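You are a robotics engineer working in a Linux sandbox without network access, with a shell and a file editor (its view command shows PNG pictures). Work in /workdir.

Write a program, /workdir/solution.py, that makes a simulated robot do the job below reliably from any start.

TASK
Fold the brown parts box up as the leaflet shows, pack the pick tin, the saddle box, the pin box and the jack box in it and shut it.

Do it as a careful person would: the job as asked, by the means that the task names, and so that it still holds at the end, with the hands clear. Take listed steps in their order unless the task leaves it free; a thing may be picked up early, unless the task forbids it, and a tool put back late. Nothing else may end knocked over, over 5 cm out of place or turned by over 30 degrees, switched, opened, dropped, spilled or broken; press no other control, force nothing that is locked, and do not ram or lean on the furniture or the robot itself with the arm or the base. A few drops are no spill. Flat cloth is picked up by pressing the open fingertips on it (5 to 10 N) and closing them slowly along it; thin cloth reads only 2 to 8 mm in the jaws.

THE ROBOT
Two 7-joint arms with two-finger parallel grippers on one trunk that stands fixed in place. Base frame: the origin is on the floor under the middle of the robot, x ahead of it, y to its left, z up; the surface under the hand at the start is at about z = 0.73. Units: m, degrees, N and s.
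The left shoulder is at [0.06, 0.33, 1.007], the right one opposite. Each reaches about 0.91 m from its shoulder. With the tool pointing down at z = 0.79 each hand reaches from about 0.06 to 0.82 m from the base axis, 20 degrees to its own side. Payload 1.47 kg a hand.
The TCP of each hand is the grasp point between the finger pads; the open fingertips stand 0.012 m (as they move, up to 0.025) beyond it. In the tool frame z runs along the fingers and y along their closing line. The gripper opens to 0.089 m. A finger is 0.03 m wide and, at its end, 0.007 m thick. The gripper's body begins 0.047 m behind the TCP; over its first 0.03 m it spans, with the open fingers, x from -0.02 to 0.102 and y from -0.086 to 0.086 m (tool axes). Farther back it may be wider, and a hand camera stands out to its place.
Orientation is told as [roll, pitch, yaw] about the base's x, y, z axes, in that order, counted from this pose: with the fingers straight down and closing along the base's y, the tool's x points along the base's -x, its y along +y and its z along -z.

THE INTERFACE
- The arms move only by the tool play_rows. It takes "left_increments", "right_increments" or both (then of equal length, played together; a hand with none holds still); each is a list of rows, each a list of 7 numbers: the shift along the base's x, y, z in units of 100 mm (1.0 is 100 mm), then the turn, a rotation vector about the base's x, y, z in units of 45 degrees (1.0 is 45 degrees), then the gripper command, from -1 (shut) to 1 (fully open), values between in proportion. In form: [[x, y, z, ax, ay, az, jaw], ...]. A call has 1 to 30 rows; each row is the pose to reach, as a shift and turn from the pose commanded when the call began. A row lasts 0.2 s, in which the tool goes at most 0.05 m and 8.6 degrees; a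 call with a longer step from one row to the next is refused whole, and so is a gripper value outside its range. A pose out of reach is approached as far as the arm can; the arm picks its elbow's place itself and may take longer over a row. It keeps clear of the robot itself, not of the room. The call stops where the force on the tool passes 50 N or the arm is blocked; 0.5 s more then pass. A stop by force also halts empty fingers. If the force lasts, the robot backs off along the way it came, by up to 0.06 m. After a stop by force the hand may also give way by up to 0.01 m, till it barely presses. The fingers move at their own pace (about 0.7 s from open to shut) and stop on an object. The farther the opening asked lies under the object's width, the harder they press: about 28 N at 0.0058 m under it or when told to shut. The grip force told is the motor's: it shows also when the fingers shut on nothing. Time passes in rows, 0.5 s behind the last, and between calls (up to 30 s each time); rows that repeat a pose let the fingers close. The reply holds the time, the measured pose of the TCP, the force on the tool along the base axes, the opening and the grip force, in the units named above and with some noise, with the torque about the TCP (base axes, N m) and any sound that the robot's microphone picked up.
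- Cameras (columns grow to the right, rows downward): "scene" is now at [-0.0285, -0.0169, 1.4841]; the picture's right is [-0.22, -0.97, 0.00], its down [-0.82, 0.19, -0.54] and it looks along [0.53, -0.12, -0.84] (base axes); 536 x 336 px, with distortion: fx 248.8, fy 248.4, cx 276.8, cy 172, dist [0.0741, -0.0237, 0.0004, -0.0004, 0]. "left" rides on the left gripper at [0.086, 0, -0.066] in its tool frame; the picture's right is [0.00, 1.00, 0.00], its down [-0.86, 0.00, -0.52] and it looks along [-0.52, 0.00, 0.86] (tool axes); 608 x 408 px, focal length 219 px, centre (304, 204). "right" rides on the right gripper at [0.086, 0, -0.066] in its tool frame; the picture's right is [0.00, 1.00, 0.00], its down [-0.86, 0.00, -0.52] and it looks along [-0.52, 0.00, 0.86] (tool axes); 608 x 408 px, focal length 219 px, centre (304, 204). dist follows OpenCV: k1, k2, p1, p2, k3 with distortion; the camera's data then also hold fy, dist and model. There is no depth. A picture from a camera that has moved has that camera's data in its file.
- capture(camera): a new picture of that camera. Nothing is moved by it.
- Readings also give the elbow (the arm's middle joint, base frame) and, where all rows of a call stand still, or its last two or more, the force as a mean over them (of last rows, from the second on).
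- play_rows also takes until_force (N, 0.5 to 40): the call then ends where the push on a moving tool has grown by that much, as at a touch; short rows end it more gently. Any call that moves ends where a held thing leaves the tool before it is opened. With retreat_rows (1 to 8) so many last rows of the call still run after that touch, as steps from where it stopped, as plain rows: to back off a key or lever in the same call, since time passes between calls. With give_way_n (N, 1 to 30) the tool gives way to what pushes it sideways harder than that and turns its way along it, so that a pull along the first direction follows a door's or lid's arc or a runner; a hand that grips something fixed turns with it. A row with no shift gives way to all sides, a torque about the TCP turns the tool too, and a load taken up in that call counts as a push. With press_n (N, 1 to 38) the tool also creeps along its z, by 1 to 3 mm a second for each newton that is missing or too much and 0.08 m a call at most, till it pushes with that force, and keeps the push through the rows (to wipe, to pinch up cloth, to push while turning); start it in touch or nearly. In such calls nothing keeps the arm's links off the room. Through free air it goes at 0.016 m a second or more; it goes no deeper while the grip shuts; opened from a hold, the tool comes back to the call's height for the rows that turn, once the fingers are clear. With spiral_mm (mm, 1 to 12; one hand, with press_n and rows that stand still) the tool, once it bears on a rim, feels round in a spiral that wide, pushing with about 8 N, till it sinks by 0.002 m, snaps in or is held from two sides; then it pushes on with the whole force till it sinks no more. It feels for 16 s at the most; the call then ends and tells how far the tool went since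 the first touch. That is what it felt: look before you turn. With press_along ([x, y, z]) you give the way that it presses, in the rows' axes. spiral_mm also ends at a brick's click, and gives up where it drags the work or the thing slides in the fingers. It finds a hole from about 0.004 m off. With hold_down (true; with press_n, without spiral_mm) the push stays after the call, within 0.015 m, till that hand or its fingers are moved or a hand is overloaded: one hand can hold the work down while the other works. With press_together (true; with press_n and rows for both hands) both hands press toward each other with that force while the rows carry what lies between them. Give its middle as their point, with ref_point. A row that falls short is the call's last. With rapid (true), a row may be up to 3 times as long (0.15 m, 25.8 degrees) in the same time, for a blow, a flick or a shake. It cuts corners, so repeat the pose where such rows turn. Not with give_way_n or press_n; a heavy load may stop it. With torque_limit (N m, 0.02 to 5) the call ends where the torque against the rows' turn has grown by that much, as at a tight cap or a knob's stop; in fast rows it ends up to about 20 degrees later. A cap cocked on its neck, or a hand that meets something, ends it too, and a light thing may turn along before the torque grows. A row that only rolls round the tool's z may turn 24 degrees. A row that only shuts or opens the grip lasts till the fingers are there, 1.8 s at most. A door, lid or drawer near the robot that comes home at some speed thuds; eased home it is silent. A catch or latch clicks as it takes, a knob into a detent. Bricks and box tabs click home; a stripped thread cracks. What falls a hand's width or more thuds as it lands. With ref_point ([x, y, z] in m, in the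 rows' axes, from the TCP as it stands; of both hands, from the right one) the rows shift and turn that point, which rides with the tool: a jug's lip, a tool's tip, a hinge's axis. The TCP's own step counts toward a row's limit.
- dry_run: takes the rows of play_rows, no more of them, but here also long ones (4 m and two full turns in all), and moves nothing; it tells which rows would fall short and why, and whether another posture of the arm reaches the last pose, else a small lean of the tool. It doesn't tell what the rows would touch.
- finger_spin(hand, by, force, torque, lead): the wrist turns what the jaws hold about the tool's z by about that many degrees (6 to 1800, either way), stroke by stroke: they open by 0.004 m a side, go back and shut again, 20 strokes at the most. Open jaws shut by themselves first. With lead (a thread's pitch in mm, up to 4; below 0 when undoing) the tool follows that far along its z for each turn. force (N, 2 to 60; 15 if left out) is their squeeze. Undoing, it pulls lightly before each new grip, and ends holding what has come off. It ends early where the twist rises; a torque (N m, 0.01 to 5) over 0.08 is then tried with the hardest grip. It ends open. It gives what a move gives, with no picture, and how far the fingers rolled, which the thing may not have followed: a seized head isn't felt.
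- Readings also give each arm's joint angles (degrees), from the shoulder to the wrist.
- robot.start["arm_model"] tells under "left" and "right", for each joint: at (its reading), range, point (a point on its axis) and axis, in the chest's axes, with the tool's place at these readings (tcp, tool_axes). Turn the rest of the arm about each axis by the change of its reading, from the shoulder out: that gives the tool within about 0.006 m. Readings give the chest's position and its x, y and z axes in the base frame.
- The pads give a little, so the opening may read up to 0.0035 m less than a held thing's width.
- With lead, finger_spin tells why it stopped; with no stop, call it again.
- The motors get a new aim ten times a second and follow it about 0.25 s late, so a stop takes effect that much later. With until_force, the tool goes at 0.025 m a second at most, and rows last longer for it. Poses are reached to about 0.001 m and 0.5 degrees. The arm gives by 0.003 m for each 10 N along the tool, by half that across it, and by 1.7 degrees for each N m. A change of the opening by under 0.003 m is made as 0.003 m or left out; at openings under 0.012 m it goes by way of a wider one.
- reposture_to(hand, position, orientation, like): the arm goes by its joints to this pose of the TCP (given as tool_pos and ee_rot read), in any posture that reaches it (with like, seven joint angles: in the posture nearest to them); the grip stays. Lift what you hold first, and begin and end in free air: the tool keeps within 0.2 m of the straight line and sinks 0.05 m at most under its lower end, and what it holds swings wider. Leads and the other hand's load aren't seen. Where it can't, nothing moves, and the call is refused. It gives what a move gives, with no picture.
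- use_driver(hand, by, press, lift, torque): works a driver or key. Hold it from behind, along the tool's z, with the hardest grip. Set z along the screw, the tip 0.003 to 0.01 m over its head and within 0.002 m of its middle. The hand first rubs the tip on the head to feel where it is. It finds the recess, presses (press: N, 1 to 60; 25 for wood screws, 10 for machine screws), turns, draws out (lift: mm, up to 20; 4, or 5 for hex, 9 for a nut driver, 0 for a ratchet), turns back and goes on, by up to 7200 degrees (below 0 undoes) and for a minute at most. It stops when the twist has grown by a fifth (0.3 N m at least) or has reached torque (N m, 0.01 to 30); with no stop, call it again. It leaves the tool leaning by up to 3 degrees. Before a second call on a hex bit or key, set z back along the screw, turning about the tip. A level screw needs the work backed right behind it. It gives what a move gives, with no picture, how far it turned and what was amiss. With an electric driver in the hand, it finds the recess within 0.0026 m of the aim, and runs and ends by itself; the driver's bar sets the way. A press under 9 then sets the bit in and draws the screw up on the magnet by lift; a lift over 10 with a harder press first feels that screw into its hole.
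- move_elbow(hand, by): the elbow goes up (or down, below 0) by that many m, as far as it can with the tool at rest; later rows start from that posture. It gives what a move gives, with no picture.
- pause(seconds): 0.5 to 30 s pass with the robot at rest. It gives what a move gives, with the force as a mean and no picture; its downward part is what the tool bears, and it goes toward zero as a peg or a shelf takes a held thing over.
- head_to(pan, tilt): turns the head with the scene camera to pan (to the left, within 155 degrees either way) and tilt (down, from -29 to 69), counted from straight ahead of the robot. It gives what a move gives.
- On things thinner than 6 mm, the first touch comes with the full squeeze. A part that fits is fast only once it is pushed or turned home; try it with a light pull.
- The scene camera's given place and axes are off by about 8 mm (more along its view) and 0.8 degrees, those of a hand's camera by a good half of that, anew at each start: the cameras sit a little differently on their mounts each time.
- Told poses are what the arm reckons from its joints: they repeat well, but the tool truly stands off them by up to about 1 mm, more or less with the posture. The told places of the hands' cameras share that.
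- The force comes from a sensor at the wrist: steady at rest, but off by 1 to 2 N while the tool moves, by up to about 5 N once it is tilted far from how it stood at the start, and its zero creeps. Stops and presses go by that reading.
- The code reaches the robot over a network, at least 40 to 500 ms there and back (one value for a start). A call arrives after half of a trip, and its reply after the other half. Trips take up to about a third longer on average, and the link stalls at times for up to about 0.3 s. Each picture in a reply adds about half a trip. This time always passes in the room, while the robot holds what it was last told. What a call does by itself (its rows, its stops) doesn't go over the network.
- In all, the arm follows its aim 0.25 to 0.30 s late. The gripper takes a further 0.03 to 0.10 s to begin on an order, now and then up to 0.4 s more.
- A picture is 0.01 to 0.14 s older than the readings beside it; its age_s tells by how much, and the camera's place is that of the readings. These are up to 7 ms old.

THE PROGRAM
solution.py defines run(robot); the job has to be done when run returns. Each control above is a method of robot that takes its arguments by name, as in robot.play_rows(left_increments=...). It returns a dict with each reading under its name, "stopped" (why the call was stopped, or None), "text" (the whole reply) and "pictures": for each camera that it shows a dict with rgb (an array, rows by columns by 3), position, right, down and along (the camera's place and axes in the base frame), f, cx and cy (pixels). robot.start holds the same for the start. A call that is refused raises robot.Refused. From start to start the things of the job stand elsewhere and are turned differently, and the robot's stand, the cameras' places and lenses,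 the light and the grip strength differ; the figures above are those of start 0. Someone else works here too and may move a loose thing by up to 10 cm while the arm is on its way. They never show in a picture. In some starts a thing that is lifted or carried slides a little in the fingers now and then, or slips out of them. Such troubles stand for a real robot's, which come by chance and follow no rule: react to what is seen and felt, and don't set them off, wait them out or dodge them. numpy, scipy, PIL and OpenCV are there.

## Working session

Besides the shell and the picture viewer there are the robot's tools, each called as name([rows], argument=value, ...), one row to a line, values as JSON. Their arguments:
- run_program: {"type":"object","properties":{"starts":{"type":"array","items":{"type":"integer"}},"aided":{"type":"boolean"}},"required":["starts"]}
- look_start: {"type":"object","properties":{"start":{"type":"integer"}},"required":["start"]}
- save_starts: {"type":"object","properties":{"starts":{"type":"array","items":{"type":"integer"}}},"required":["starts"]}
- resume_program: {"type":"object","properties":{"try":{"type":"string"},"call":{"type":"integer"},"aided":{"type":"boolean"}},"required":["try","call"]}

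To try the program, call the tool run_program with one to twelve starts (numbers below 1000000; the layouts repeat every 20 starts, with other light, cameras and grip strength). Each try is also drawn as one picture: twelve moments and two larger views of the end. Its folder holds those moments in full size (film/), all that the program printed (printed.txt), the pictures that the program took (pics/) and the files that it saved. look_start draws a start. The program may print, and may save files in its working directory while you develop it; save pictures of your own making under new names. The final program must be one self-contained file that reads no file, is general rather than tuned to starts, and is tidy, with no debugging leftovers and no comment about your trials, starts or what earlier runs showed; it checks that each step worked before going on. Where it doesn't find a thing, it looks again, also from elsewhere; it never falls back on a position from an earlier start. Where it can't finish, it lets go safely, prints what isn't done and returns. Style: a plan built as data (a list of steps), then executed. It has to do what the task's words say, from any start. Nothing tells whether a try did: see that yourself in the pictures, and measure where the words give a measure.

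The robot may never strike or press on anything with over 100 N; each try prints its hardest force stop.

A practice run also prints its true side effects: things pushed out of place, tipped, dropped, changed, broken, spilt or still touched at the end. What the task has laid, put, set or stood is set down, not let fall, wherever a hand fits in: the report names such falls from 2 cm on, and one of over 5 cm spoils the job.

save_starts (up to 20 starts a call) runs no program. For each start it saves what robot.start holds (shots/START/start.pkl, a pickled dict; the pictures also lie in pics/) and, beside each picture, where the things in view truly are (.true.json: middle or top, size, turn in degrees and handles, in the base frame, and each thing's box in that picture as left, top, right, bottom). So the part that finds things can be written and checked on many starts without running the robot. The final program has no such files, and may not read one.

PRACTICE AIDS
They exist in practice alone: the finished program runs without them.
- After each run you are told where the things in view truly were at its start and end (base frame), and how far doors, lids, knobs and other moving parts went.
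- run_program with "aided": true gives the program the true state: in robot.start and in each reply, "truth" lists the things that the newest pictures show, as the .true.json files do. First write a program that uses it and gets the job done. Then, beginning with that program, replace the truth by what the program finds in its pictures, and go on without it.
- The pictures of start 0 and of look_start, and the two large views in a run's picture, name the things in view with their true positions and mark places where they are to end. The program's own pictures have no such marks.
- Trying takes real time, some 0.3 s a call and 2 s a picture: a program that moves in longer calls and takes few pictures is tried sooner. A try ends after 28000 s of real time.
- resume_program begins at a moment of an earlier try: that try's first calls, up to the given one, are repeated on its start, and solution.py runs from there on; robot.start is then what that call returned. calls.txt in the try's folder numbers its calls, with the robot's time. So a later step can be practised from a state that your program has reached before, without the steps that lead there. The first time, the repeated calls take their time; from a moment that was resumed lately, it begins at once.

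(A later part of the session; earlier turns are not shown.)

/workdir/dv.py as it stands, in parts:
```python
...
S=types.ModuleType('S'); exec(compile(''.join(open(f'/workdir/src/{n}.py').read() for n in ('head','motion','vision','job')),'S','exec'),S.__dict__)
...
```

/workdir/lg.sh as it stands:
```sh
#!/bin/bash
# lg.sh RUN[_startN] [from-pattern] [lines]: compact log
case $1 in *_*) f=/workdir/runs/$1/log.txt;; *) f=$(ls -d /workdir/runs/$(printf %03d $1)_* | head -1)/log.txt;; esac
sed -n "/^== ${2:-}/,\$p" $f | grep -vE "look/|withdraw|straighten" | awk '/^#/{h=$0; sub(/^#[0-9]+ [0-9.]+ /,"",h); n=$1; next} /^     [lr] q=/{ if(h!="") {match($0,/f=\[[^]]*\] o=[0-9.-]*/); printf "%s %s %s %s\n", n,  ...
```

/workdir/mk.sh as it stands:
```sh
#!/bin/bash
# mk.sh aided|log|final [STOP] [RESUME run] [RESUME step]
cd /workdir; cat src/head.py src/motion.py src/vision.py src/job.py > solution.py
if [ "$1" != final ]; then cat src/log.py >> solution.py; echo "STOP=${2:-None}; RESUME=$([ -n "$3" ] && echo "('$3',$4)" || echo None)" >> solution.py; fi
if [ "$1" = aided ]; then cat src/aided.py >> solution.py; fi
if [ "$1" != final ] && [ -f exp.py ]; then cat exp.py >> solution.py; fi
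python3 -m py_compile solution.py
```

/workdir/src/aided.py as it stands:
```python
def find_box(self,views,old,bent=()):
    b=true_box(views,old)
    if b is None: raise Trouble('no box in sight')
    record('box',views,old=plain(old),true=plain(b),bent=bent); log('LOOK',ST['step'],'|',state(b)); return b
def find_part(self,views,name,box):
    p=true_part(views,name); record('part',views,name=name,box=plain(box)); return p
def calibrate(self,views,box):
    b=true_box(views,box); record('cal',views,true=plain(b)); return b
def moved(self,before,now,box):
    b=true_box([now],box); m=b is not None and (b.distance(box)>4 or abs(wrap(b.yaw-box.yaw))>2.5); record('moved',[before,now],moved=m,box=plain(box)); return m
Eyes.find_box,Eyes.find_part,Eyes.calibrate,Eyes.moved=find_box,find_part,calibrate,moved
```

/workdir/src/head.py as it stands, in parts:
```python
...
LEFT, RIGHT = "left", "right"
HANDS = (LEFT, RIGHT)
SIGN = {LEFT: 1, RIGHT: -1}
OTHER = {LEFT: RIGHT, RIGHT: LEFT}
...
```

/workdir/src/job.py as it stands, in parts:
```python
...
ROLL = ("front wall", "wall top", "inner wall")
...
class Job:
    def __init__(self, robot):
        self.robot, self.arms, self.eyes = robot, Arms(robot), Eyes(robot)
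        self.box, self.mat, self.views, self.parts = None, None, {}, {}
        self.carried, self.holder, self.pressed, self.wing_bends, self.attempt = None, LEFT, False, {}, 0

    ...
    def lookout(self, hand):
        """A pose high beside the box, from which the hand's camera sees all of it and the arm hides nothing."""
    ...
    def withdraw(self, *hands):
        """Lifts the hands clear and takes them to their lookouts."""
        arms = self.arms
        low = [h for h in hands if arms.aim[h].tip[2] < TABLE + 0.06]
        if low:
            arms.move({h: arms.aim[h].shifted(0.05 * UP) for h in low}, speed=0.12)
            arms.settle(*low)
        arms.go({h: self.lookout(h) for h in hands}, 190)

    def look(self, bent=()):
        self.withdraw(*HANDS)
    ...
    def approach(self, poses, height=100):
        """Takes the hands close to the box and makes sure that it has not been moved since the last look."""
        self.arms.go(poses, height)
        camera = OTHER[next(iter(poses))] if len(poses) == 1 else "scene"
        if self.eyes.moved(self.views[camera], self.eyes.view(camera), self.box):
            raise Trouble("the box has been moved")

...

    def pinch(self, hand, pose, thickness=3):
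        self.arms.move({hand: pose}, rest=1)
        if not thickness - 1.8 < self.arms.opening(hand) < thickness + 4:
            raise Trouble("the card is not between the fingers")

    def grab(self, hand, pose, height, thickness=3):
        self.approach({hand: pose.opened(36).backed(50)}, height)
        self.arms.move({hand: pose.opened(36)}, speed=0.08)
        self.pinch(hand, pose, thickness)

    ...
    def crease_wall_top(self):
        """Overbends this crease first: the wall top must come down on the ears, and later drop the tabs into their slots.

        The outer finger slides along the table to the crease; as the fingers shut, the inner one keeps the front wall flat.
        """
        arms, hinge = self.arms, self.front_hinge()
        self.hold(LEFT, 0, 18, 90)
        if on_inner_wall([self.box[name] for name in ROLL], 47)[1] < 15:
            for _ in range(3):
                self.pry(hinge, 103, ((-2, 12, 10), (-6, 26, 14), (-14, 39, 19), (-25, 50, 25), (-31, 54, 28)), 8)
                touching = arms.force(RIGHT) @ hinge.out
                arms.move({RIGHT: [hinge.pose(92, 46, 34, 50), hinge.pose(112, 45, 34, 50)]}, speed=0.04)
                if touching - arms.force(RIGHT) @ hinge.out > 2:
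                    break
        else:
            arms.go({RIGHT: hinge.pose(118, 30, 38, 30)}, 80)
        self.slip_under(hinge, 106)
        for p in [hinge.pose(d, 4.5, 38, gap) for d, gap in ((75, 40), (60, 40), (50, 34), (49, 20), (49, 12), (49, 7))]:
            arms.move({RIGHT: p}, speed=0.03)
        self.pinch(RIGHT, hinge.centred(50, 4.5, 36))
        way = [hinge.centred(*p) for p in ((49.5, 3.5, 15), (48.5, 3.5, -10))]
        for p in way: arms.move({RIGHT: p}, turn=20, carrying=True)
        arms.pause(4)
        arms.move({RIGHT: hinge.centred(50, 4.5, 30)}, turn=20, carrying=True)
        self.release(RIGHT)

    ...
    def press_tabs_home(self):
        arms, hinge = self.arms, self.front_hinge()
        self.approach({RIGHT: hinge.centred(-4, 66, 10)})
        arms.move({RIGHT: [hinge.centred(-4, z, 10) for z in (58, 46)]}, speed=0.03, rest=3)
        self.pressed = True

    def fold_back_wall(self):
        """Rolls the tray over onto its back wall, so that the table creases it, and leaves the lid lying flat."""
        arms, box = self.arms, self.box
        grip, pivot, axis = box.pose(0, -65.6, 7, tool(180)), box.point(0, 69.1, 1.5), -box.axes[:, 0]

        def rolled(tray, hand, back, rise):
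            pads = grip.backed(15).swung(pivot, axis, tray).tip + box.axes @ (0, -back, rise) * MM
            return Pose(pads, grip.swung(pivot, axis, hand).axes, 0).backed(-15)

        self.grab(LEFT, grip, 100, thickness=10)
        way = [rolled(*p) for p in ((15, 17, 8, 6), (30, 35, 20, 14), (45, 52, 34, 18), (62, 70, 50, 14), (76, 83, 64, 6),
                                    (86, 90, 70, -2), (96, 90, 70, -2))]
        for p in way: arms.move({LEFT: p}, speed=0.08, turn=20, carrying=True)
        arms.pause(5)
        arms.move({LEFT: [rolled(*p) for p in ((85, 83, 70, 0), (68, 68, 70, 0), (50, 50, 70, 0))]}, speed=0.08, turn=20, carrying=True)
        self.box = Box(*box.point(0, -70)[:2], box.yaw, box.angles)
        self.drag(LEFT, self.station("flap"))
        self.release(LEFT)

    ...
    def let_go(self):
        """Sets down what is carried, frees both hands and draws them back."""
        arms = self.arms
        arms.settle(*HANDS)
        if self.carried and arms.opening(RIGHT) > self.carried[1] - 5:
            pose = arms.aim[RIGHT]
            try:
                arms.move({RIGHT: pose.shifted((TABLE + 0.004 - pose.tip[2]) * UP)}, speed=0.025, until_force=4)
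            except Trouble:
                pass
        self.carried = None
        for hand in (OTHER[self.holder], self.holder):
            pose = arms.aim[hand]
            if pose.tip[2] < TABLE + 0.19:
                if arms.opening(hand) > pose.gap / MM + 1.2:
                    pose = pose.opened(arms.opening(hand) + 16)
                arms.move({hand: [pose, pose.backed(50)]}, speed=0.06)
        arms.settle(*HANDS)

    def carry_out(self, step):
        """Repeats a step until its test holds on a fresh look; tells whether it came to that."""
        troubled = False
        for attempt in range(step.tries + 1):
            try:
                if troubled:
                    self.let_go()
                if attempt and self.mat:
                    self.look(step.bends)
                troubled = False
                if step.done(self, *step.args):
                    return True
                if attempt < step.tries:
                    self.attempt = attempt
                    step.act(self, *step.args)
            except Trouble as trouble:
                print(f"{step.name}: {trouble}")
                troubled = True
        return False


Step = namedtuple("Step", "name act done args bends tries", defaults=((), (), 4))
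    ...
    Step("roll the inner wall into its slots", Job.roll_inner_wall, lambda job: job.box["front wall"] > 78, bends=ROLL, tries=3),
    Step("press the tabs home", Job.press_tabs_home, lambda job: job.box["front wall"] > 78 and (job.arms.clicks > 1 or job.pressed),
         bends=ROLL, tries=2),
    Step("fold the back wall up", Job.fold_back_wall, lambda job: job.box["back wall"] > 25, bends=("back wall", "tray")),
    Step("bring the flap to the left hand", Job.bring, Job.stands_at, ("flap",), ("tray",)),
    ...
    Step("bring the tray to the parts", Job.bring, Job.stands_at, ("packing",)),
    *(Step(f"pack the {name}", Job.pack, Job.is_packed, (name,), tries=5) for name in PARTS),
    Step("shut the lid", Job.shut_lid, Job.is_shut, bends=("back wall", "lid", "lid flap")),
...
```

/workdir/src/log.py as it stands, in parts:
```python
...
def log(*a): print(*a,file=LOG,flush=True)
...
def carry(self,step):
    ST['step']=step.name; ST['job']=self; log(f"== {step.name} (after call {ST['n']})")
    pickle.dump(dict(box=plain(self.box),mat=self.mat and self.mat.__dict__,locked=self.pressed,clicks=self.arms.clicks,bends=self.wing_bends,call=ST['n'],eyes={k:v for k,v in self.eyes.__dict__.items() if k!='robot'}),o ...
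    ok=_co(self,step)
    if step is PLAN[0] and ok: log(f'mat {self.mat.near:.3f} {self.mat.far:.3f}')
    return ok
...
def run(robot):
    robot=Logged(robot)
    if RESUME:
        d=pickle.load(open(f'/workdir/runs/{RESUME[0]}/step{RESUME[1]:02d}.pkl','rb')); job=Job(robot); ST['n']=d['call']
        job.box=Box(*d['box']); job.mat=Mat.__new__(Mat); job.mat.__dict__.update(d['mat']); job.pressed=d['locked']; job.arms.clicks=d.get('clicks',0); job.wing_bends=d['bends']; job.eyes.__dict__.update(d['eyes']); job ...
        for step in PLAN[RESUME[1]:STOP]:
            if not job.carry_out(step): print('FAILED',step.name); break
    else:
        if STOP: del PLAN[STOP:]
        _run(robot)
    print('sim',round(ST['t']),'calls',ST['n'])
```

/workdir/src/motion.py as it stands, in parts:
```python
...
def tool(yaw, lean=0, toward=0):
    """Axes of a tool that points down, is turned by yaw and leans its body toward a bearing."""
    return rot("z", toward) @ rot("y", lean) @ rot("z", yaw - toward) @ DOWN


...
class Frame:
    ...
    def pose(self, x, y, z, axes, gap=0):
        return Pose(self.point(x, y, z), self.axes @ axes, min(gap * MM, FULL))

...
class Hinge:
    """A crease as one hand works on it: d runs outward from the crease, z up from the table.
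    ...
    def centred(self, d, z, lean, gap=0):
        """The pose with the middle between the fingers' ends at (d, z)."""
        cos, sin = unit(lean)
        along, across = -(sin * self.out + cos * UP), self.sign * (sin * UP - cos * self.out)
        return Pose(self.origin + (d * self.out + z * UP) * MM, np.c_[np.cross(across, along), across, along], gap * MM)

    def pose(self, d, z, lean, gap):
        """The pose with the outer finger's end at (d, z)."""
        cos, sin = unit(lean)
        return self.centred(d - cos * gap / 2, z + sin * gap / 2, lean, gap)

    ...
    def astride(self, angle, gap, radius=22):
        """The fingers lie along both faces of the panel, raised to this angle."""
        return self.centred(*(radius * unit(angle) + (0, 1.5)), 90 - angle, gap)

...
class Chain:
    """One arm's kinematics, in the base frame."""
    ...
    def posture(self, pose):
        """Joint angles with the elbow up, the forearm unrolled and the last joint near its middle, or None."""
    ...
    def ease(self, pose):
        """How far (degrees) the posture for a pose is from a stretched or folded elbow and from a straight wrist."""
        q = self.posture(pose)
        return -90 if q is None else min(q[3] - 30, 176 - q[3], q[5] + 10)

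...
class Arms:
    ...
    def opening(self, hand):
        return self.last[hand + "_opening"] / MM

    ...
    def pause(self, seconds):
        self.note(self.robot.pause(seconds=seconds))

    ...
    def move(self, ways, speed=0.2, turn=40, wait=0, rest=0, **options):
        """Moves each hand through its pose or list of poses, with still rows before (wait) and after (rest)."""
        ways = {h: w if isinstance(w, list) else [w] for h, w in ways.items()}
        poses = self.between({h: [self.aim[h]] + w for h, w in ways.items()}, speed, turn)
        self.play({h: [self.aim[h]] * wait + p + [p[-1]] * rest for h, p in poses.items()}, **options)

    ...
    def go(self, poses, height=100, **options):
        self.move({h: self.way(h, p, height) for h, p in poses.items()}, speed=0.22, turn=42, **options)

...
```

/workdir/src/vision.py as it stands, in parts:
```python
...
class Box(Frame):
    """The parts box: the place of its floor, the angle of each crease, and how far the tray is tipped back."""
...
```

```bash
cd /workdir; python3 - <<'EOF'
p='src/job.py'; s=open(p).read()
def rep(a,b,n=1):
    global s
    assert s.count(a)>=1,a
    s=s.replace(a,b)
rep('''        for p in [hinge.pose(d, 4.5, 38, gap) for d, gap in ((75, 40), (60, 40), (50, 34), (49, 20), (49, 12), (49, 7))]:
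            arms.move({RIGHT: p}, speed=0.03)
        self.pinch(RIGHT, hinge.centred(50, 4.5, 36))
        way = [hinge.centred(*p) for p in ((49.5, 3.5, 15), (48.5, 3.5, -10))]
        for p in way: arms.move({RIGHT: p}, turn=20, carrying=True)
        arms.pause(4)
''','''        arms.move({RIGHT: [hinge.pose(d, 4.5, 38, gap) for d, gap in ((75, 40), (60, 40), (51, 34), (50, 20), (50, 8))]}, speed=0.03)
        self.pinch(RIGHT, hinge.centred(50.5, 4.5, 36), most=15)
        arms.move({RIGHT: [hinge.centred(49.5, 3.5, 15), hinge.centred(48.5, 3.5, -10)]}, turn=20, carrying=True)
        arms.pause(4)
''')
rep('''    def pinch(self, hand, pose, thickness=3):
        self.arms.move({hand: pose}, rest=1)
        if not thickness - 1.8 < self.arms.opening(hand) < thickness + 4:
''','''    def pinch(self, hand, pose, least=1.2, most=7):
        self.arms.move({hand: pose}, rest=1)
        if not least < self.arms.opening(hand) < most:
''')
rep('''    def grab(self, hand, pose, height, thickness=3):''','''    def grab(self, hand, pose, height, **thickness):''')
rep('self.pinch(hand, pose, thickness)','self.pinch(hand, pose, **thickness)')
rep('self.grab(LEFT, grip, 100, thickness=10)','self.grab(LEFT, grip, 100, least=8, most=14)')
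rep('''        for p in way: arms.move({LEFT: p}, speed=0.08, turn=20, carrying=True)
''','''        for p in way: arms.move({LEFT: p}, speed=0.08, turn=20, carrying=True)
''')
rep('''        self.pressed = True
''','')
rep("self.carried, self.holder, self.pressed, self.wing_bends, self.attempt = None, LEFT, False, {}, 0","self.carried, self.holder, self.wing_bends, self.attempt, self.acted = None, None, {}, 0, False")
rep('''        camera = OTHER[next(iter(poses))] if len(poses) == 1 else "scene"
''','''        camera = next((h for h in HANDS if h not in poses and h != self.holder), "scene")
''')
rep('''        arms.go({h: self.lookout(h) for h in hands}, 190)
''','''        arms.go({h: self.lookout(h) for h in hands}, 190)
        self.holder = None
''')
rep("for hand in (OTHER[self.holder], self.holder):","for hand in sorted(HANDS, key=lambda h: h == self.holder):")
rep('''        troubled = False
        for attempt in range(step.tries + 1):''','''        troubled = self.acted = False
        for attempt in range(step.tries + 1):''')
rep('''                    step.act(self, *step.args)
''','''                    step.act(self, *step.args)
                    self.acted = True
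''')
rep('''    Step("press the tabs home", Job.press_tabs_home, lambda job: job.box["front wall"] > 78 and (job.arms.clicks > 1 or job.pressed),
         bends=ROLL, tries=2),
''','''    Step("press the tabs home", Job.press_tabs_home, lambda job: job.box["front wall"] > 78 and (job.arms.clicks > 1 or job.acted), bends=ROLL),
''')
rep('''    *(Step(f"pack the''','''    Step("make sure of the tabs", Job.press_tabs_home, lambda job: job.box["front wall"] > 78 and job.acted, bends=ROLL),
    *(Step(f"pack the''')
open(p,'w').write(s)
p='src/log.py'; s=open(p).read()
rep("locked=self.pressed,","")
rep(" job.pressed=d['locked'];","")
open(p,'w').write(s)
EOF
./mk.sh aided
```

```text
(no output)
```

run_program(starts=[2,4,6,10], aided=true)

```text
start 2: the program ran to its end; ended at 910 s after 498 calls; force stops 1, the hardest at 50 N; side effects: none; picture: runs/077_start2/film.png
truly, at the start (base frame, m): brown parts box middle [0.51, 0.143, 0.732], turned 163.0 degrees; pick tin middle [0.446, -0.224, 0.738], turned -94.0 degrees; brown parts box inside top [0.51, 0.142, 0.733], turned 163.0 degrees; saddle box middle [0.641, -0.04, 0.738], turned -161.0 degrees; pin box middle [0.634, -0.183, 0.738], turned 136.0 degrees; jack box middle [0.531, -0.339, 0.739], turned -15.0 degrees; brown parts box lid flap middle [0.432, -0.111, 0.731], turned to -0.0 degrees (shut 90.0, open 0.0); brown parts box right side middle [0.404, 0.176, 0.732], turned to -0.0 degrees (shut 90.0, open 0.0); brown parts box right back ear middle [0.377, 0.087, 0.732], turned to -0.0 degrees (shut 90.0, open 0.0); brown parts box left lid wing middle [0.552, -0.063, 0.731], turned to 0.0 degrees (shut 90.0, open 0.0); brown parts box back wall middle [0.483,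 0.054, 0.732], turned to -0.1 degrees (shut 90.0, open 0.0); brown parts box lid middle [0.457, -0.031, 0.731], turned to 0.1 degrees (shut 90.0, open 0.0); brown parts box right front ear middle [0.432, 0.267, 0.732], turned to -0.0 degrees (shut 90.0, open 0.0); brown parts box front wall middle [0.538, 0.233, 0.732], turned to -0.0 degrees (shut 90.0, open 0.0); brown parts box wall top middle [0.546, 0.26, 0.732], turned to 0.0 degrees (shut 90.0, open 0.0); brown parts box right lid wing middle [0.36, -0.004, 0.731], turned to 0.0 degrees (shut 90.0, open 0.0)
truly, at the end (base frame, m): brown parts box wall top middle [0.451, -0.098, 0.781], turned to 78.4 degrees (shut 90.0, open 0.0); folded teal t-shirt middle [0.633, 0.533, 0.761], turned -89.0 degrees; brown parts box front wall middle [0.451, -0.101, 0.756], turned to 89.5 degrees (shut 90.0, open 0.0); brown parts box inner wall middle [0.451, -0.094, 0.758], turned to 100.6 degrees (shut 90.0, open 0.0); brown parts box lid flap middle [0.451, -0.09, 0.758], turned to 86.3 degrees (shut 90.0, open 0.0); folded teal t-shirt middle [0.636, 0.537, 0.74], turned -91.0 degrees; slide stand middle [0.393, 0.55, 0.759], turned -90.0 degrees; thumb nut middle [0.608, -0.572, 0.896], turned -90.0 degrees; brown parts box lid middle [0.451, -0.025, 0.779], turned to 93.4 degrees (shut 90.0, open 0.0); brown parts box right lid wing middle [0.533, -0.027, 0.761], turned to 91.5 degrees (shut 90.0, open 0.0); brown parts box right side middle [0.538, -0.032, 0.756], turned to 89.6 degrees (shut 90.0, open 0.0); thumb nut middle [0.664, -0.572, 0.896], turned -90.0 degrees; brown parts box left lid wing middle [0.369, -0.027, 0.761], turned to 88.7 degrees (shut 90.0, open 0.0); brown parts box left side middle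 [0.365, -0.032, 0.756], turned to 89.4 degrees (shut 90.0, open 0.0); brass slide middle [0.509, 0.695, 0.76], turned -90.0 degrees; guitar slide middle [0.566, 0.695, 0.76], turned -90.0 degrees
truly, parts that move: brown parts box lid flap turns from 90 (shut) to 0 (open) degrees: -0 at the start, -0 to 107.7 on the way, 86.3 at the end; brown parts box right side turns from 90 (shut) to 0 (open) degrees: -0 at the start, -0 to 148.4 on the way, 89.6 at the end; brown parts box right back ear turns from 90 (shut) to 0 (open) degrees: -0 at the start, -28 to 136.2 on the way, 89.4 at the end; brown parts box left lid wing turns from 90 (shut) to 0 (open) degrees: 0 at the start, 0 to 153.2 on the way, 88.7 at the end; brown parts box back wall turns from 90 (shut) to 0 (open) degrees: -0.1 at the start, -0.1 to 90.6 on the way, 87.5 at the end; brown parts box lid turns from 90 (shut) to 0 (open) degrees: 0.1 at the start, -0.1 to 93.4 on the way, 93.4 at the end; brown parts box right front ear turns from 90 (shut) to 0 (open) degrees: -0 at the start, -27.8 to 135.1 on the way, 89.6 at the end; brown parts box front wall turns from 90 (shut) to 0 (open) degrees: -0 at the start, -0 to 90.6 on the way, 89.5 at the end
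raise the first side: stopped in row 17 (right hand): the force on the tool passed its limit at 50 N (the readings are from after the stop); the commanded pose is now the measured one
pack the saddle box: stopped in row 10 (right hand): the held thing left the tool; the commanded pose is now the measured one
The box is folded, packed and shut.
sim 909 calls 498

start 4: the program ran to its end; ended at 872 s after 478 calls; force stops 0; side effects: none; picture: runs/077_start4/film.png
truly, at the start (base frame, m): brown parts box middle [0.526, 0.233, 0.732], turned -46.0 degrees; pick tin middle [0.672, -0.031, 0.738], turned 162.0 degrees; brown parts box inside top [0.527, 0.234, 0.733], turned -46.0 degrees; saddle box middle [0.774, 0.04, 0.738], turned -88.0 degrees; pin box middle [0.665, 0.05, 0.738], turned 87.0 degrees; jack box middle [0.754, -0.162, 0.739], turned 108.0 degrees; brown parts box left side middle [0.449, 0.313, 0.732], turned to -0.0 degrees (shut 90.0, open 0.0); brown parts box left front ear middle [0.38, 0.247, 0.732], turned to -0.0 degrees (shut 90.0, open 0.0); brown parts box left back ear middle [0.516, 0.378, 0.732], turned to -0.0 degrees (shut 90.0, open 0.0); brown parts box front wall middle [0.458, 0.168, 0.732], turned to -0.0 degrees (shut 90.0, open 0.0); brown parts box wall top middle [0.438, 0.149, 0.732], turned to 0.0 degrees (shut 90.0, open 0.0); brown parts box back wall middle [0.593, 0.298, 0.732], turned to -0.1 degrees (shut 90.0, open 0.0); brown parts box inner wall middle [0.419, 0.13, 0.732], turned to 0.0 degrees (shut 90.0, open 0.0); brown parts box right side middle [0.603, 0.153, 0.732], turned to -0.0 degrees (shut 90.0, open 0.0); brown parts box left lid wing middle [0.589, 0.434, 0.731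], turned to 0.0 degrees (shut 90.0, open 0.0); brown parts box right front ear middle [0.535, 0.087, 0.732], turned to -0.0 degrees (shut 90.0, open 0.0)
truly, at the end (base frame, m): thumb nut middle [0.658, -0.472, 0.896], turned -90.0 degrees; brown parts box wall top middle [0.481, -0.098, 0.781], turned to 79.2 degrees (shut 90.0, open 0.0); brown parts box front wall middle [0.481, -0.101, 0.756], turned to 89.5 degrees (shut 90.0, open 0.0); brown parts box inner wall middle [0.481, -0.094, 0.758], turned to 99.8 degrees (shut 90.0, open 0.0); brown parts box lid flap middle [0.481, -0.089, 0.757], turned to 85.9 degrees (shut 90.0, open 0.0); brown parts box lid middle [0.482, -0.025, 0.779], turned to 93.8 degrees (shut 90.0, open 0.0); brown parts box right side middle [0.568, -0.032, 0.756], turned to 89.6 degrees (shut 90.0, open 0.0); brown parts box right lid wing middle [0.563, -0.027, 0.76], turned to 91.7 degrees (shut 90.0, open 0.0); valve middle [0.686, -0.548, 0.833], turned -90.0 degrees; valve cage middle [0.686, -0.56, 0.855], turned -90.0 degrees; folded teal t-shirt middle [0.683, 0.633, 0.761], turned -89.0 degrees; brown parts box left side middle [0.395, -0.031, 0.756], turned to 89.5 degrees (shut 90.0, open 0.0); slide stand middle [0.443, 0.65, 0.759], turned -90.0 degrees; folded teal t-shirt middle [0.686, 0.637, 0.74], turned -91.0 degrees; burnt valve middle [0.686, -0.606, 0.833], turned -90.0 degrees; valve amp middle [0.712, -0.56, 0.814], turned -90.0 degrees
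truly, parts that move: brown parts box left side turns from 90 (shut) to 0 (open) degrees: -0 at the start, -0 to 148.6 on the way, 89.5 at the end; brown parts box left front ear turns from 90 (shut) to 0 (open) degrees: -0 at the start, -28.2 to 138.8 on the way, 89.6 at the end; brown parts box left back ear turns from 90 (shut) to 0 (open) degrees: -0 at the start, -28.8 to 138.8 on the way, 89.4 at the end; brown parts box front wall turns from 90 (shut) to 0 (open) degrees: -0 at the start, -0 to 90.5 on the way, 89.5 at the end; brown parts box wall top turns from 90 (shut) to 0 (open) degrees: 0 at the start, 0 to 92.5 on the way, 79.2 at the end; brown parts box back wall turns from 90 (shut) to 0 (open) degrees: -0.1 at the start, -0.1 to 90.6 on the way, 87.5 at the end; brown parts box inner wall turns from 90 (shut) to 0 (open) degrees: 0 at the start, -2.1 to 110.1 on the way, 99.8 at the end; brown parts box right side turns from 90 (shut) to 0 (open) degrees: -0 at the start, -0 to 147.7 on the way, 89.6 at the end
set the jack box aside: the jack box has met something on its way down
pack the pick tin: stopped in row 5 (right hand): the held thing left the tool; the commanded pose is now the measured one
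The box is folded, packed and shut.
sim 871 calls 478

start 6: the program ran to its end; ended at 823 s after 487 calls; force stops 0; side effects: none; picture: runs/077_start6/film.png
truly, at the start (base frame, m): brown parts box middle [0.489, 0.095, 0.732], turned -36.0 degrees; pick tin middle [0.64, -0.226, 0.738], turned 153.0 degrees; brown parts box inside top [0.49, 0.096, 0.733], turned -36.0 degrees; saddle box middle [0.458, -0.271, 0.738], turned -75.0 degrees; pin box middle [0.318, -0.098, 0.738], turned 40.0 degrees; jack box middle [0.539, -0.227, 0.739], turned 20.0 degrees; brown parts box front wall middle [0.434, 0.019, 0.732], turned to -0.0 degrees (shut 90.0, open 0.0); brown parts box wall top middle [0.417, -0.003, 0.732], turned to 0.0 degrees (shut 90.0, open 0.0); brown parts box inner wall middle [0.401, -0.025, 0.732], turned to 0.0 degrees (shut 90.0, open 0.0); brown parts box left front ear middle [0.343, 0.084, 0.732], turned to -0.0 degrees (shut 90.0, open 0.0); brown parts box left side middle [0.399, 0.161, 0.732], turned to -0.0 degrees (shut 90.0, open 0.0); brown parts box right front ear middle [0.523, -0.047, 0.732], turned to -0.0 degrees (shut 90.0, open 0.0); brown parts box right side middle [0.579, 0.029, 0.732], turned to -0.0 degrees (shut 90.0, open 0.0); thumb nut middle [0.508, -0.572, 0.896], turned -90.0 degrees; brown parts box back wall middle [0.544, 0.171, 0.732], turned to -0.1 degrees (shut 90.0, open 0.0); thumb nut middle [0.564, -0.572, 0.896], turned -90.0 degrees
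truly, at the end (base frame, m): folded teal t-shirt middle [0.533, 0.533, 0.761], turned -89.0 degrees; brown parts box wall top middle [0.45, -0.099, 0.781], turned to 79.3 degrees (shut 90.0, open 0.0); folded teal t-shirt middle [0.536, 0.537, 0.74], turned -91.0 degrees; brown parts box front wall middle [0.45, -0.102, 0.756], turned to 89.5 degrees (shut 90.0, open 0.0); brown parts box inner wall middle [0.45, -0.095, 0.758], turned to 99.7 degrees (shut 90.0, open 0.0); brown parts box lid flap middle [0.45, -0.09, 0.759], turned to 86.4 degrees (shut 90.0, open 0.0); thumb nut middle [0.508, -0.572, 0.896], turned -90.0 degrees; thumb nut middle [0.564, -0.572, 0.896], turned -90.0 degrees; brown parts box lid middle [0.45, -0.026, 0.78], turned to 93.3 degrees (shut 90.0, open 0.0); brown parts box right lid wing middle [0.532, -0.029, 0.761], turned to 90.6 degrees (shut 90.0, open 0.0); brown parts box right side middle [0.537, -0.033, 0.756], turned to 89.4 degrees (shut 90.0, open 0.0); brown parts box left side middle [0.363, -0.032, 0.756], turned to 89.4 degrees (shut 90.0, open 0.0); slide stand middle [0.293, 0.55, 0.759], turned -90.0 degrees; guitar slide middle [0.466, 0.695, 0.76], turned -90.0 degrees; brown parts box back wall middle [0.45, 0.038, 0.756], turned to 87.4 degrees (shut 90.0, open 0.0); valve middle [0.536, -0.648, 0.833], turned -90.0 degrees
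truly, parts that move: brown parts box front wall turns from 90 (shut) to 0 (open) degrees: -0 at the start, -0 to 90.5 on the way, 89.5 at the end; brown parts box wall top turns from 90 (shut) to 0 (open) degrees: 0 at the start, 0 to 94.7 on the way, 79.3 at the end; brown parts box inner wall turns from 90 (shut) to 0 (open) degrees: 0 at the start, -2.5 to 109.6 on the way, 99.7 at the end; brown parts box left front ear turns from 90 (shut) to 0 (open) degrees: -0 at the start, -31.5 to 138.4 on the way, 89.6 at the end; brown parts box left side turns from 90 (shut) to 0 (open) degrees: -0 at the start, -0 to 149.4 on the way, 89.4 at the end; brown parts box right front ear turns from 90 (shut) to 0 (open) degrees: -0 at the start, -34.2 to 136.4 on the way, 89.6 at the end; brown parts box right side turns from 90 (shut) to 0 (open) degrees: -0 at the start, -0 to 150 on the way, 89.4 at the end; brown parts box back wall turns from 90 (shut) to 0 (open) degrees: -0.1 at the start, -0.1 to 90.6 on the way, 87.4 at the end
set the pin box aside: the pin box is not in the fingers
raise the first side: the card is not between the fingers
The box is folded, packed and shut.
sim 823 calls 487

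start 10: the program ran to its end; ended at 319 s after 202 calls; force stops 6, the hardest at 50 N; side effects: none; picture: runs/077_start10/film.png
truly, at the start (base frame, m): brown parts box middle [0.527, 0.101, 0.732], turned -30.0 degrees; pick tin middle [0.631, -0.115, 0.738], turned 94.0 degrees; brown parts box inside top [0.528, 0.103, 0.733], turned -30.0 degrees; saddle box middle [0.694, -0.202, 0.738], turned -174.0 degrees; pin box middle [0.559, -0.152, 0.738], turned 62.0 degrees; jack box middle [0.761, -0.03, 0.739], turned 43.0 degrees; brown parts box left side middle [0.431, 0.157, 0.732], turned to -0.0 degrees (shut 90.0, open 0.0); brown parts box left front ear middle [0.383, 0.075, 0.732], turned to -0.0 degrees (shut 90.0, open 0.0); brown parts box front wall middle [0.48, 0.02, 0.732], turned to -0.0 degrees (shut 90.0, open 0.0); brown parts box wall top middle [0.466, -0.004, 0.732], turned to 0.0 degrees (shut 90.0, open 0.0); brown parts box left back ear middle [0.478, 0.238, 0.732], turned to -0.0 degrees (shut 90.0, open 0.0); brown parts box inner wall middle [0.452, -0.028, 0.732], turned to 0.0 degrees (shut 90.0, open 0.0); brown parts box back wall middle [0.574, 0.182, 0.732], turned to -0.1 degrees (shut 90.0, open 0.0); thumb nut middle [0.658, -0.572, 0.896], turned -90.0 degrees; brown parts box right side middle [0.623, 0.045, 0.732], turned to -0.0 degrees (shut 90.0, open 0.0); brown parts box right front ear middle [0.575, -0.037, 0.732], turned to -0.0 degrees (shut 90.0, open 0.0)
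truly, at the end (base frame, m): brown parts box middle [0.572, 0.096, 0.732], turned -30.0 degrees; pick tin middle [0.421, -0.435, 0.738], turned 90.0 degrees; brown parts box inside top [0.573, 0.097, 0.733], turned -30.0 degrees; saddle box middle [0.421, -0.345, 0.738], turned -90.0 degrees; pin box middle [0.51, -0.344, 0.738], turned 90.0 degrees; jack box middle [0.601, -0.346, 0.739], turned 90.0 degrees; brown parts box left lid wing middle [0.576, 0.307, 0.732], turned to 0.0 degrees (shut 90.0, open 0.0); brown parts box right front ear middle [0.622, -0.041, 0.732], turned to 0.2 degrees (shut 90.0, open 0.0); brown parts box inner wall middle [0.498, -0.034, 0.732], turned to -0.0 degrees (shut 90.0, open 0.0); brown parts box lid flap middle [0.703, 0.327, 0.731], turned to -0.0 degrees (shut 90.0, open 0.0); brown parts box wall top middle [0.512, -0.01, 0.732], turned to -0.0 degrees (shut 90.0, open 0.0); folded teal t-shirt middle [0.683, 0.533, 0.761], turned -89.0 degrees; brown parts box lid middle [0.662, 0.254, 0.732], turned to 0.0 degrees (shut 90.0, open 0.0); brown parts box front wall middle [0.526, 0.014, 0.732], turned to 0.0 degrees (shut 90.0, open 0.0); brown parts box left back ear middle [0.521, 0.232, 0.732], turned to 0.3 degrees (shut 90.0, open 0.0); folded teal t-shirt middle [0.686, 0.537, 0.74], turned -91.0 degrees
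truly, parts that move: brown parts box left side turns from 90 (shut) to 0 (open) degrees: -0 at the start, -0 to 0.2 on the way, 0 at the end; brown parts box left front ear turns from 90 (shut) to 0 (open) degrees: -0 at the start, -0 to 0.1 on the way, 0.1 at the end; brown parts box front wall turns from 90 (shut) to 0 (open) degrees: -0 at the start, -0 to 0.1 on the way, 0 at the end; brown parts box wall top turns from 90 (shut) to 0 (open) degrees: 0 at the start, 0 to 0 on the way, -0 at the end; brown parts box left back ear turns from 90 (shut) to 0 (open) degrees: -0 at the start, -0 to 0.3 on the way, 0.3 at the end; brown parts box inner wall turns from 90 (shut) to 0 (open) degrees: 0 at the start, 0 to 0 on the way, -0 at the end; brown parts box back wall turns from 90 (shut) to 0 (open) degrees: -0.1 at the start, -0.1 to 0.1 on the way, -0 at the end; brown parts box right side turns from 90 (shut) to 0 (open) degrees: -0 at the start, -0 to 0.3 on the way, 0.3 at the end
raise the first side: stopped in row 15 (right hand): the force on the tool passed its limit at 50 N (the readings are from after the stop); the commanded pose is now the measured one
raise the first side: stopped in row 15 (right hand): the force on the tool passed its limit at 50 N (the readings are from after the stop); the commanded pose is now the measured one
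raise the first side: stopped in row 11 (right hand): the force on the tool passed its limit at 50 N (the readings are from after the stop); the commanded pose is now the measured one
raise the first side: stopped in row 12 (right hand): the force on the tool passed its limit at 50 N (the readings are from after the stop); the commanded pose is now the measured one
raise the first side: stopped in row 14 (right hand): the force on the tool passed its limit at 50 N (the readings are from after the stop); the commanded pose is now the measured one
raise the first side: stopped in row 16 (right hand): the force on the tool passed its limit at 50 N (the readings are from after the stop); the commanded pose is now the measured one
Not done: raise the first side; raise the second side; crease the sides; turn the front to the right hand; fold the back ears in; fold the front ears in; crease the wall top; raise the front wall; roll the inner wall into its slots; press the tabs home; fold the back wall up; bring the flap to the left hand; fold the lid's flap; turn the wings to the hands; fold the left lid wing; fold the right lid wing; set the tray down; bring the tray to the parts; make sure of the tabs; pack the saddle box; pack the pin box; pack the pick tin; pack the jack box; shut the lid
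sim 319 calls 202
```

```bash
cd /workdir; for s in 2 4 6; do echo "--- $s"; grep -E "^==|HEARD|WT=|IW=" runs/077_start$s/log.txt | sed -n '/== roll the inner/,$p' | grep -vE "== (bring|fold the l|fold the r|turn|pack)" | cut -c1-100; done; sed -n '/== raise the first/,$p' runs/077_start10/log.txt | grep -B9 -A3 "passed its limit" | head -30 | cut -c1-200
```

```text
--- 2
== roll the inner wall into its slots (after call 252)
     T LS=91 RS=91 LFE=90 RFE=90 FW=89 WT=96 IW=63 [442, 23, 731, -1.0, 0]
     T WT=94 IW=66 [442, 23, 731, -1.0, 0]
     T LFE=92 RFE=92 FW=91 WT=87 IW=73 [442, 23, 731, -1.0, 0]
     T LFE=90 RFE=90 WT=72 IW=100 [442, 23, 731, -1.0, 0]
     T IW=109 [442, 23, 731, -1.0, 0]
     T WT=76 IW=103 [442, 23, 731, -1.0, 0]
LOOK roll the inner wall into its slots | (437,26,-1) RS=90 RFE=90 FW=90 WT=76 LFE=90 IW=102 LS=90
== press the tabs home (after call 273)
     HEARD ['heard: click, click'] play_rows
     T WT=81 IW=98 [438, 26, 731, -1.0, 0]
LOOK press the tabs home | (438,26,-1) WT=81 IW=98
== fold the back wall up (after call 283)
     T LBE=88 RBE=88 WT=77 IW=103 BW=75 LID=10 [437, 9, 805, -1.0, 81]
     T IW=102 BW=43 [450, -41, 779, 0.0, 43]
LOOK fold the back wall up | (450,-60,-0) RBE=85 WT=77 BW=43 LID=10 IW=102 TR=43 LBE=85
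== set the tray down (after call 387)
== make sure of the tabs (after call 397)
== shut the lid (after call 476)
--- 4
== roll the inner wall into its slots (after call 241)
     T LS=90 RS=90 LFE=90 RFE=90 FW=90 WT=70 IW=110 [473, 24, 731, -1.0, 0]
     T IW=108 [473, 24, 731, -1.0, 0]
     T WT=75 IW=105 [473, 24, 732, -1.0, 0]
LOOK roll the inner wall into its slots | (469,27,-1) LS=90 RS=90 LFE=90 RFE=90 FW=90 WT=75 IW=104
== press the tabs home (after call 259)
     HEARD ['heard: click, click'] play_rows
     T WT=80 IW=99 [469, 27, 731, -1.0, 0]
LOOK press the tabs home | (469,27,-1) WT=80 IW=99
== fold the back wall up (after call 267)
== set the tray down (after call 367)
== make sure of the tabs (after call 377)
== shut the lid (after call 457)
--- 6
== roll the inner wall into its slots (after call 266)
     T LS=90 RS=90 LFE=90 RFE=90 FW=90 WT=70 IW=110 [445, 23, 731, -1.0, 0]
     HEARD ['heard: click, click'] play_rows
     T WT=80 IW=101 [444, 23, 731, -1.0, 0]
LOOK roll the inner wall into its slots | (440,26,-1) LS=90 RS=90 LFE=90 RFE=90 FW=90 WT=80 IW=100
== press the tabs home (after call 284)
== fold the back wall up (after call 284)
== set the tray down (after call 385)
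== make sure of the tabs (after call 395)
== shut the lid (after call 464)
     r q=[39, 40, 1, 99, 27, 30, 107] p=[529.0, 94.4, 759.8] f=[0.7, -1.5, 15.2] o=0.0 
#88 143.6 raise_side/hold ['press_n', 'press_along', 'hold_down']  
     r q=[39, 40, 0, 99, 27, 31, 107] p=[529.1, 94.5, 759.6] f=[-4.8, -5.9, 26.6] o=0.0 
#89 146.6 raise_side/lift/pry/go   
     l q=[4, 6, 19, 151, -4, 14, 87] p=[421.8, 162.3, 776.7] f=[-0.2, -0.1, 0.0] o=49.7 
#90 148.1 raise_side/lift/pry   
     l q=[3, 10, 19, 151, -12, 11, 93] p=[422.6, 162.5, 757.2] f=[-1.7, 0.9, 7.6] o=49.9 
#91 149.1 raise_side/lift/pry   
     l q=[3, 11, 19, 150, -12, 12, 93] p=[423.4, 161.5, 757.1] f=[-1.6, 1.2, 4.0] o=49.9 
#92 152.7 raise_side/lift/pry ['press_n', 'press_along'] stopped in row 15 (right hand): the force on the tool passed its limit at 50 N (the readings are from after the stop); the commanded pose is no
     l q=[5, 10, 17, 152, -14, 5, 95] p=[433.5, 156.3, 764.7] f=[-0.2, 0.0, -0.3] o=49.7 
     r q=[39, 40, 0, 99, 27, 30, 107] p=[533.4, 92.7, 760.1] f=[0.5, -2.6, 3.0] o=0.0 {'stops so far': '1, the hardest at 50 N'}
#93 154.5 let_go   
--
     r q=[40, 42, -1, 97, 28, 32, 106] p=[537.5, 94.4, 759.6] f=[0.4, -1.2, 15.6] o=0.0 {'stops so far': '1, the hardest at 50 N'}
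#108 172.6 raise_side/hold ['press_n', 'press_along', 'hold_down']  
     r q=[40, 42, -1, 97, 28, 32, 106] p=[537.5, 94.5, 759.4] f=[-4.7, -5.2, 26.8] o=0.0 {'stops so far': '1, the hardest at 50 N'}
#109 175.7 raise_side/lift/pry/go   
     l q=[7, 7, 16, 150, -3, 14, 87] p=[429.8, 160.7, 776.3] f=[0.1, 0.0, 0.1] o=49.7 {'stops so far': '1, the hardest at 50 N'}
#110 177.3 raise_side/lift/pry   
     l q=[9, 11, 14, 150, -7, 11, 90] p=[430.1, 160.4, 757.4] f=[-1.4, 0.2, 6.3] o=49.9 {'stops so far': '1, the hardest at 50 N'}
#111 178.3 raise_side/lift/pry   
     l q=[9, 11, 14, 149, -7, 11, 90] p=[430.3, 160.3, 757.4] f=[-2.2, 0.6, 5.6] o=49.9 {'stops so far': '1, the hardest at 50 N'}
#112 181.9 raise_side/lift/pry ['press_n', 'press_along'] stopped in row 15 (right hand): the force on the tool passed its limit at 50 N (the readings are from after the stop); the commanded pose is n
     l q=[8, 11, 14, 152, -6, 4, 89] p=[441.1, 154.9, 764.9] f=[0.0, 0.6, -0.1] o=49.7 
     r q=[40, 42, -2, 97, 28, 32, 106] p=[542.1, 92.9, 760.1] f=[0.8, -1.4, 0.4] o=0.0 {'stops so far': '2, the hardest at 50 N'}
#113 183.7 let_go   
--
     r q=[40, 42, -3, 95, 30, 33, 105] p=[546.5, 92.9, 759.7] f=[3.2, 0.4, 14.1] o=0.0 {'stops so far': '2, the hardest at 50 N'}
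#128 202.1 raise_side/hold ['press_n', 'press_along', 'hold_down']  
```

```bash
cd /workdir; for s in 2 4; do ./lg.sh 077_start$s "make sure" 7; done; python3 - <<'EOF'
import pickle
for s in ('077_start2','077_start4','077_start6','074_start9'):
    R=pickle.load(open(f'/workdir/runs/{s}/rec.pkl','rb')); out=[]
    for r in R:
        T={}
        for t in r['truth']: T.update(t)
        if 'wall top' in T and T['wall top']['now']>65 and r['kind']=='box': out.append(f"{r['step'][:9]}:{T['wall top']['now']}")
    print(s,' '.join(out))
EOF
cat > t.py <<'EOF'
from dv import *
for n in range(20):
    st=pickle.load(open(f'shots/{n}/start.pkl','rb'))
    T=json.load(open(glob.glob(f'shots/{n}/pics/*scene.true.json')[0])); T=T['things'] if isinstance(T,dict) else T
    b=[t for t in T if t['name']=='brown parts box'][0]
    box=S.Box(*b['centre'][:2],b['yaw'],{})
    ch={h:S.Chain(st['arm_model'][h],np.array(st['chest position']),np.array(st['chest axes'])) for h in S.HANDS}
    out=[]
    for h in (S.RIGHT,S.LEFT):
        side=1 if S.SIGN[h]*box.axes[1,0]>0 else -1
        H=S.Hinge(box,(86.5*side,0),90-90*side,h)
        e=min(ch[h].ease(p) for p in (H.pose(58,5,9,50),H.pose(58,5,38,50),H.astride(90,0)))
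        t=90+90*side; q=ch[S.OTHER[h]].posture(box.pose(0,0,7,S.tool(t+180,18,t)))
        out.append(f"{h[0]} ease {e:4.0f} holder "+('--------' if q is None else f"{q[3]:3.0f}/{q[5]:3.0f}/{q[6]:4.0f}"))
    print(n,' | '.join(out))
EOF
python3 t.py
```

```text
== make sure of the tabs (after call 397)
#398 press_tabs_home/approach/go    r f=[-0.3, -0.5, 0.1] o=0.0
#400 press_tabs_home    r f=[-3.4, -1.1, 13.7] o=0.0
LOOK make sure of the tabs | (451,-29,0) 
== pack the saddle box (after call 405)
#406 pack/pick_up/go    r f=[-0.2, -0.2, -0.2] o=78.4
#408 pack/pick_up    r f=[-0.3, 0.0, 0.0] o=72.5
== make sure of the tabs (after call 377)
#378 press_tabs_home/approach/go    r f=[-0.5, -1.0, -0.3] o=0.0
#380 press_tabs_home    r f=[-4.7, -2.0, 13.3] o=0.0
LOOK make sure of the tabs | (481,-30,-0) 
== pack the saddle box (after call 385)
#386 pack/pick_up/go    r f=[-0.3, -0.9, 0.2] o=78.0
#388 pack/pick_up    r f=[-0.3, -0.8, 0.1] o=71.2
077_start2 roll the :76.5 press the:80.9 fold the :77.4 fold the :77.4 turn the :77.4 fold the :77.5 fold the :77.5 bring the:77.6 make sure:78.2 pack the :78.2 pack the :78.2 pack the :78.2 pack the :78.2 pack the :78.2 shut the :78.4
077_start4 roll the :75.1 press the:80.3 fold the :78.8 fold the :78.8 turn the :78.7 fold the :78.7 fold the :78.7 bring the:78.7 make sure:79.0 pack the :79.0 pack the :79.0 pack the :79.0 pack the :79.0 pack the :79.0 shut the :79.2
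077_start6 roll the :79.5 fold the :78.8 fold the :78.8 turn the :78.8 fold the :78.9 fold the :78.9 bring the:78.9 make sure:79.3 pack the :79.3 pack the :79.3 pack the :79.3 pack the :79.3 shut the :79.3
074_start9 roll the :76.0 press the:81.0 fold the :75.9 fold the :76.0 turn the :76.0 fold the :76.0 fold the :76.1 set the t:76.1 pack the :76.1 pack the :76.1 pack the :76.1 pack the :76.1 shut the :76.2
0 r ease   24 holder 129/ 26/  82 | l ease   37 holder 136/ 12/ 110
1 r ease   50 holder 133/ 10/ 125 | l ease   24 holder 109/ 39/  75
2 r ease  -90 holder 141/  2/-159 | l ease  -41 holder  58/ 72/  53
3 r ease   31 holder 155/ 23/  62 | l ease   17 holder 103/ 25/ 128
4 r ease  -90 holder 138/ 12/ 106 | l ease   22 holder --------
5 r ease   31 holder 130/ 11/ 130 | l ease   25 holder  84/ 52/  74
6 r ease   11 holder 141/  3/ 156 | l ease  -40 holder  88/ 54/  63
7 r ease    3 holder 107/ 43/  67 | l ease   51 holder  92/ 28/ 138
8 r ease   50 holder 157/  0/  95 | l ease  -90 holder 108/ 39/  77
9 r ease  -18 holder 131/ 41/  44 | l ease   42 holder  97/ 22/-169
10 r ease  -90 holder 134/  5/ 165 | l ease  -36 holder  72/ 63/  59
11 r ease    2 holder 141/ 30/  62 | l ease   34 holder  98/ 26/ 135
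12 r ease   54 holder 154/ 12/  82 | l ease    9 holder  87/ 43/  94
13 r ease  -24 holder 125/ 39/  58 | l ease   44 holder 117/ 14/ 156
14 r ease   26 holder 137/ 14/ 104 | l ease   24 holder  63/ 57/  87
15 r ease   36 holder 135/ 28/  72 | l ease   38 holder  64/ 46/ 119
16 r ease   51 holder 140/ 17/  90 | l ease   25 holder  90/ 40/  97
17 r ease   30 holder 135/ 32/  61 | l ease   39 holder  60/ 45/ 133
18 r ease   47 holder 151/ -2/ 157 | l ease    8 holder 118/ 39/  65
19 r ease   29 holder 129/ 29/  75 | l ease   40 holder 124/ 15/ 122
```

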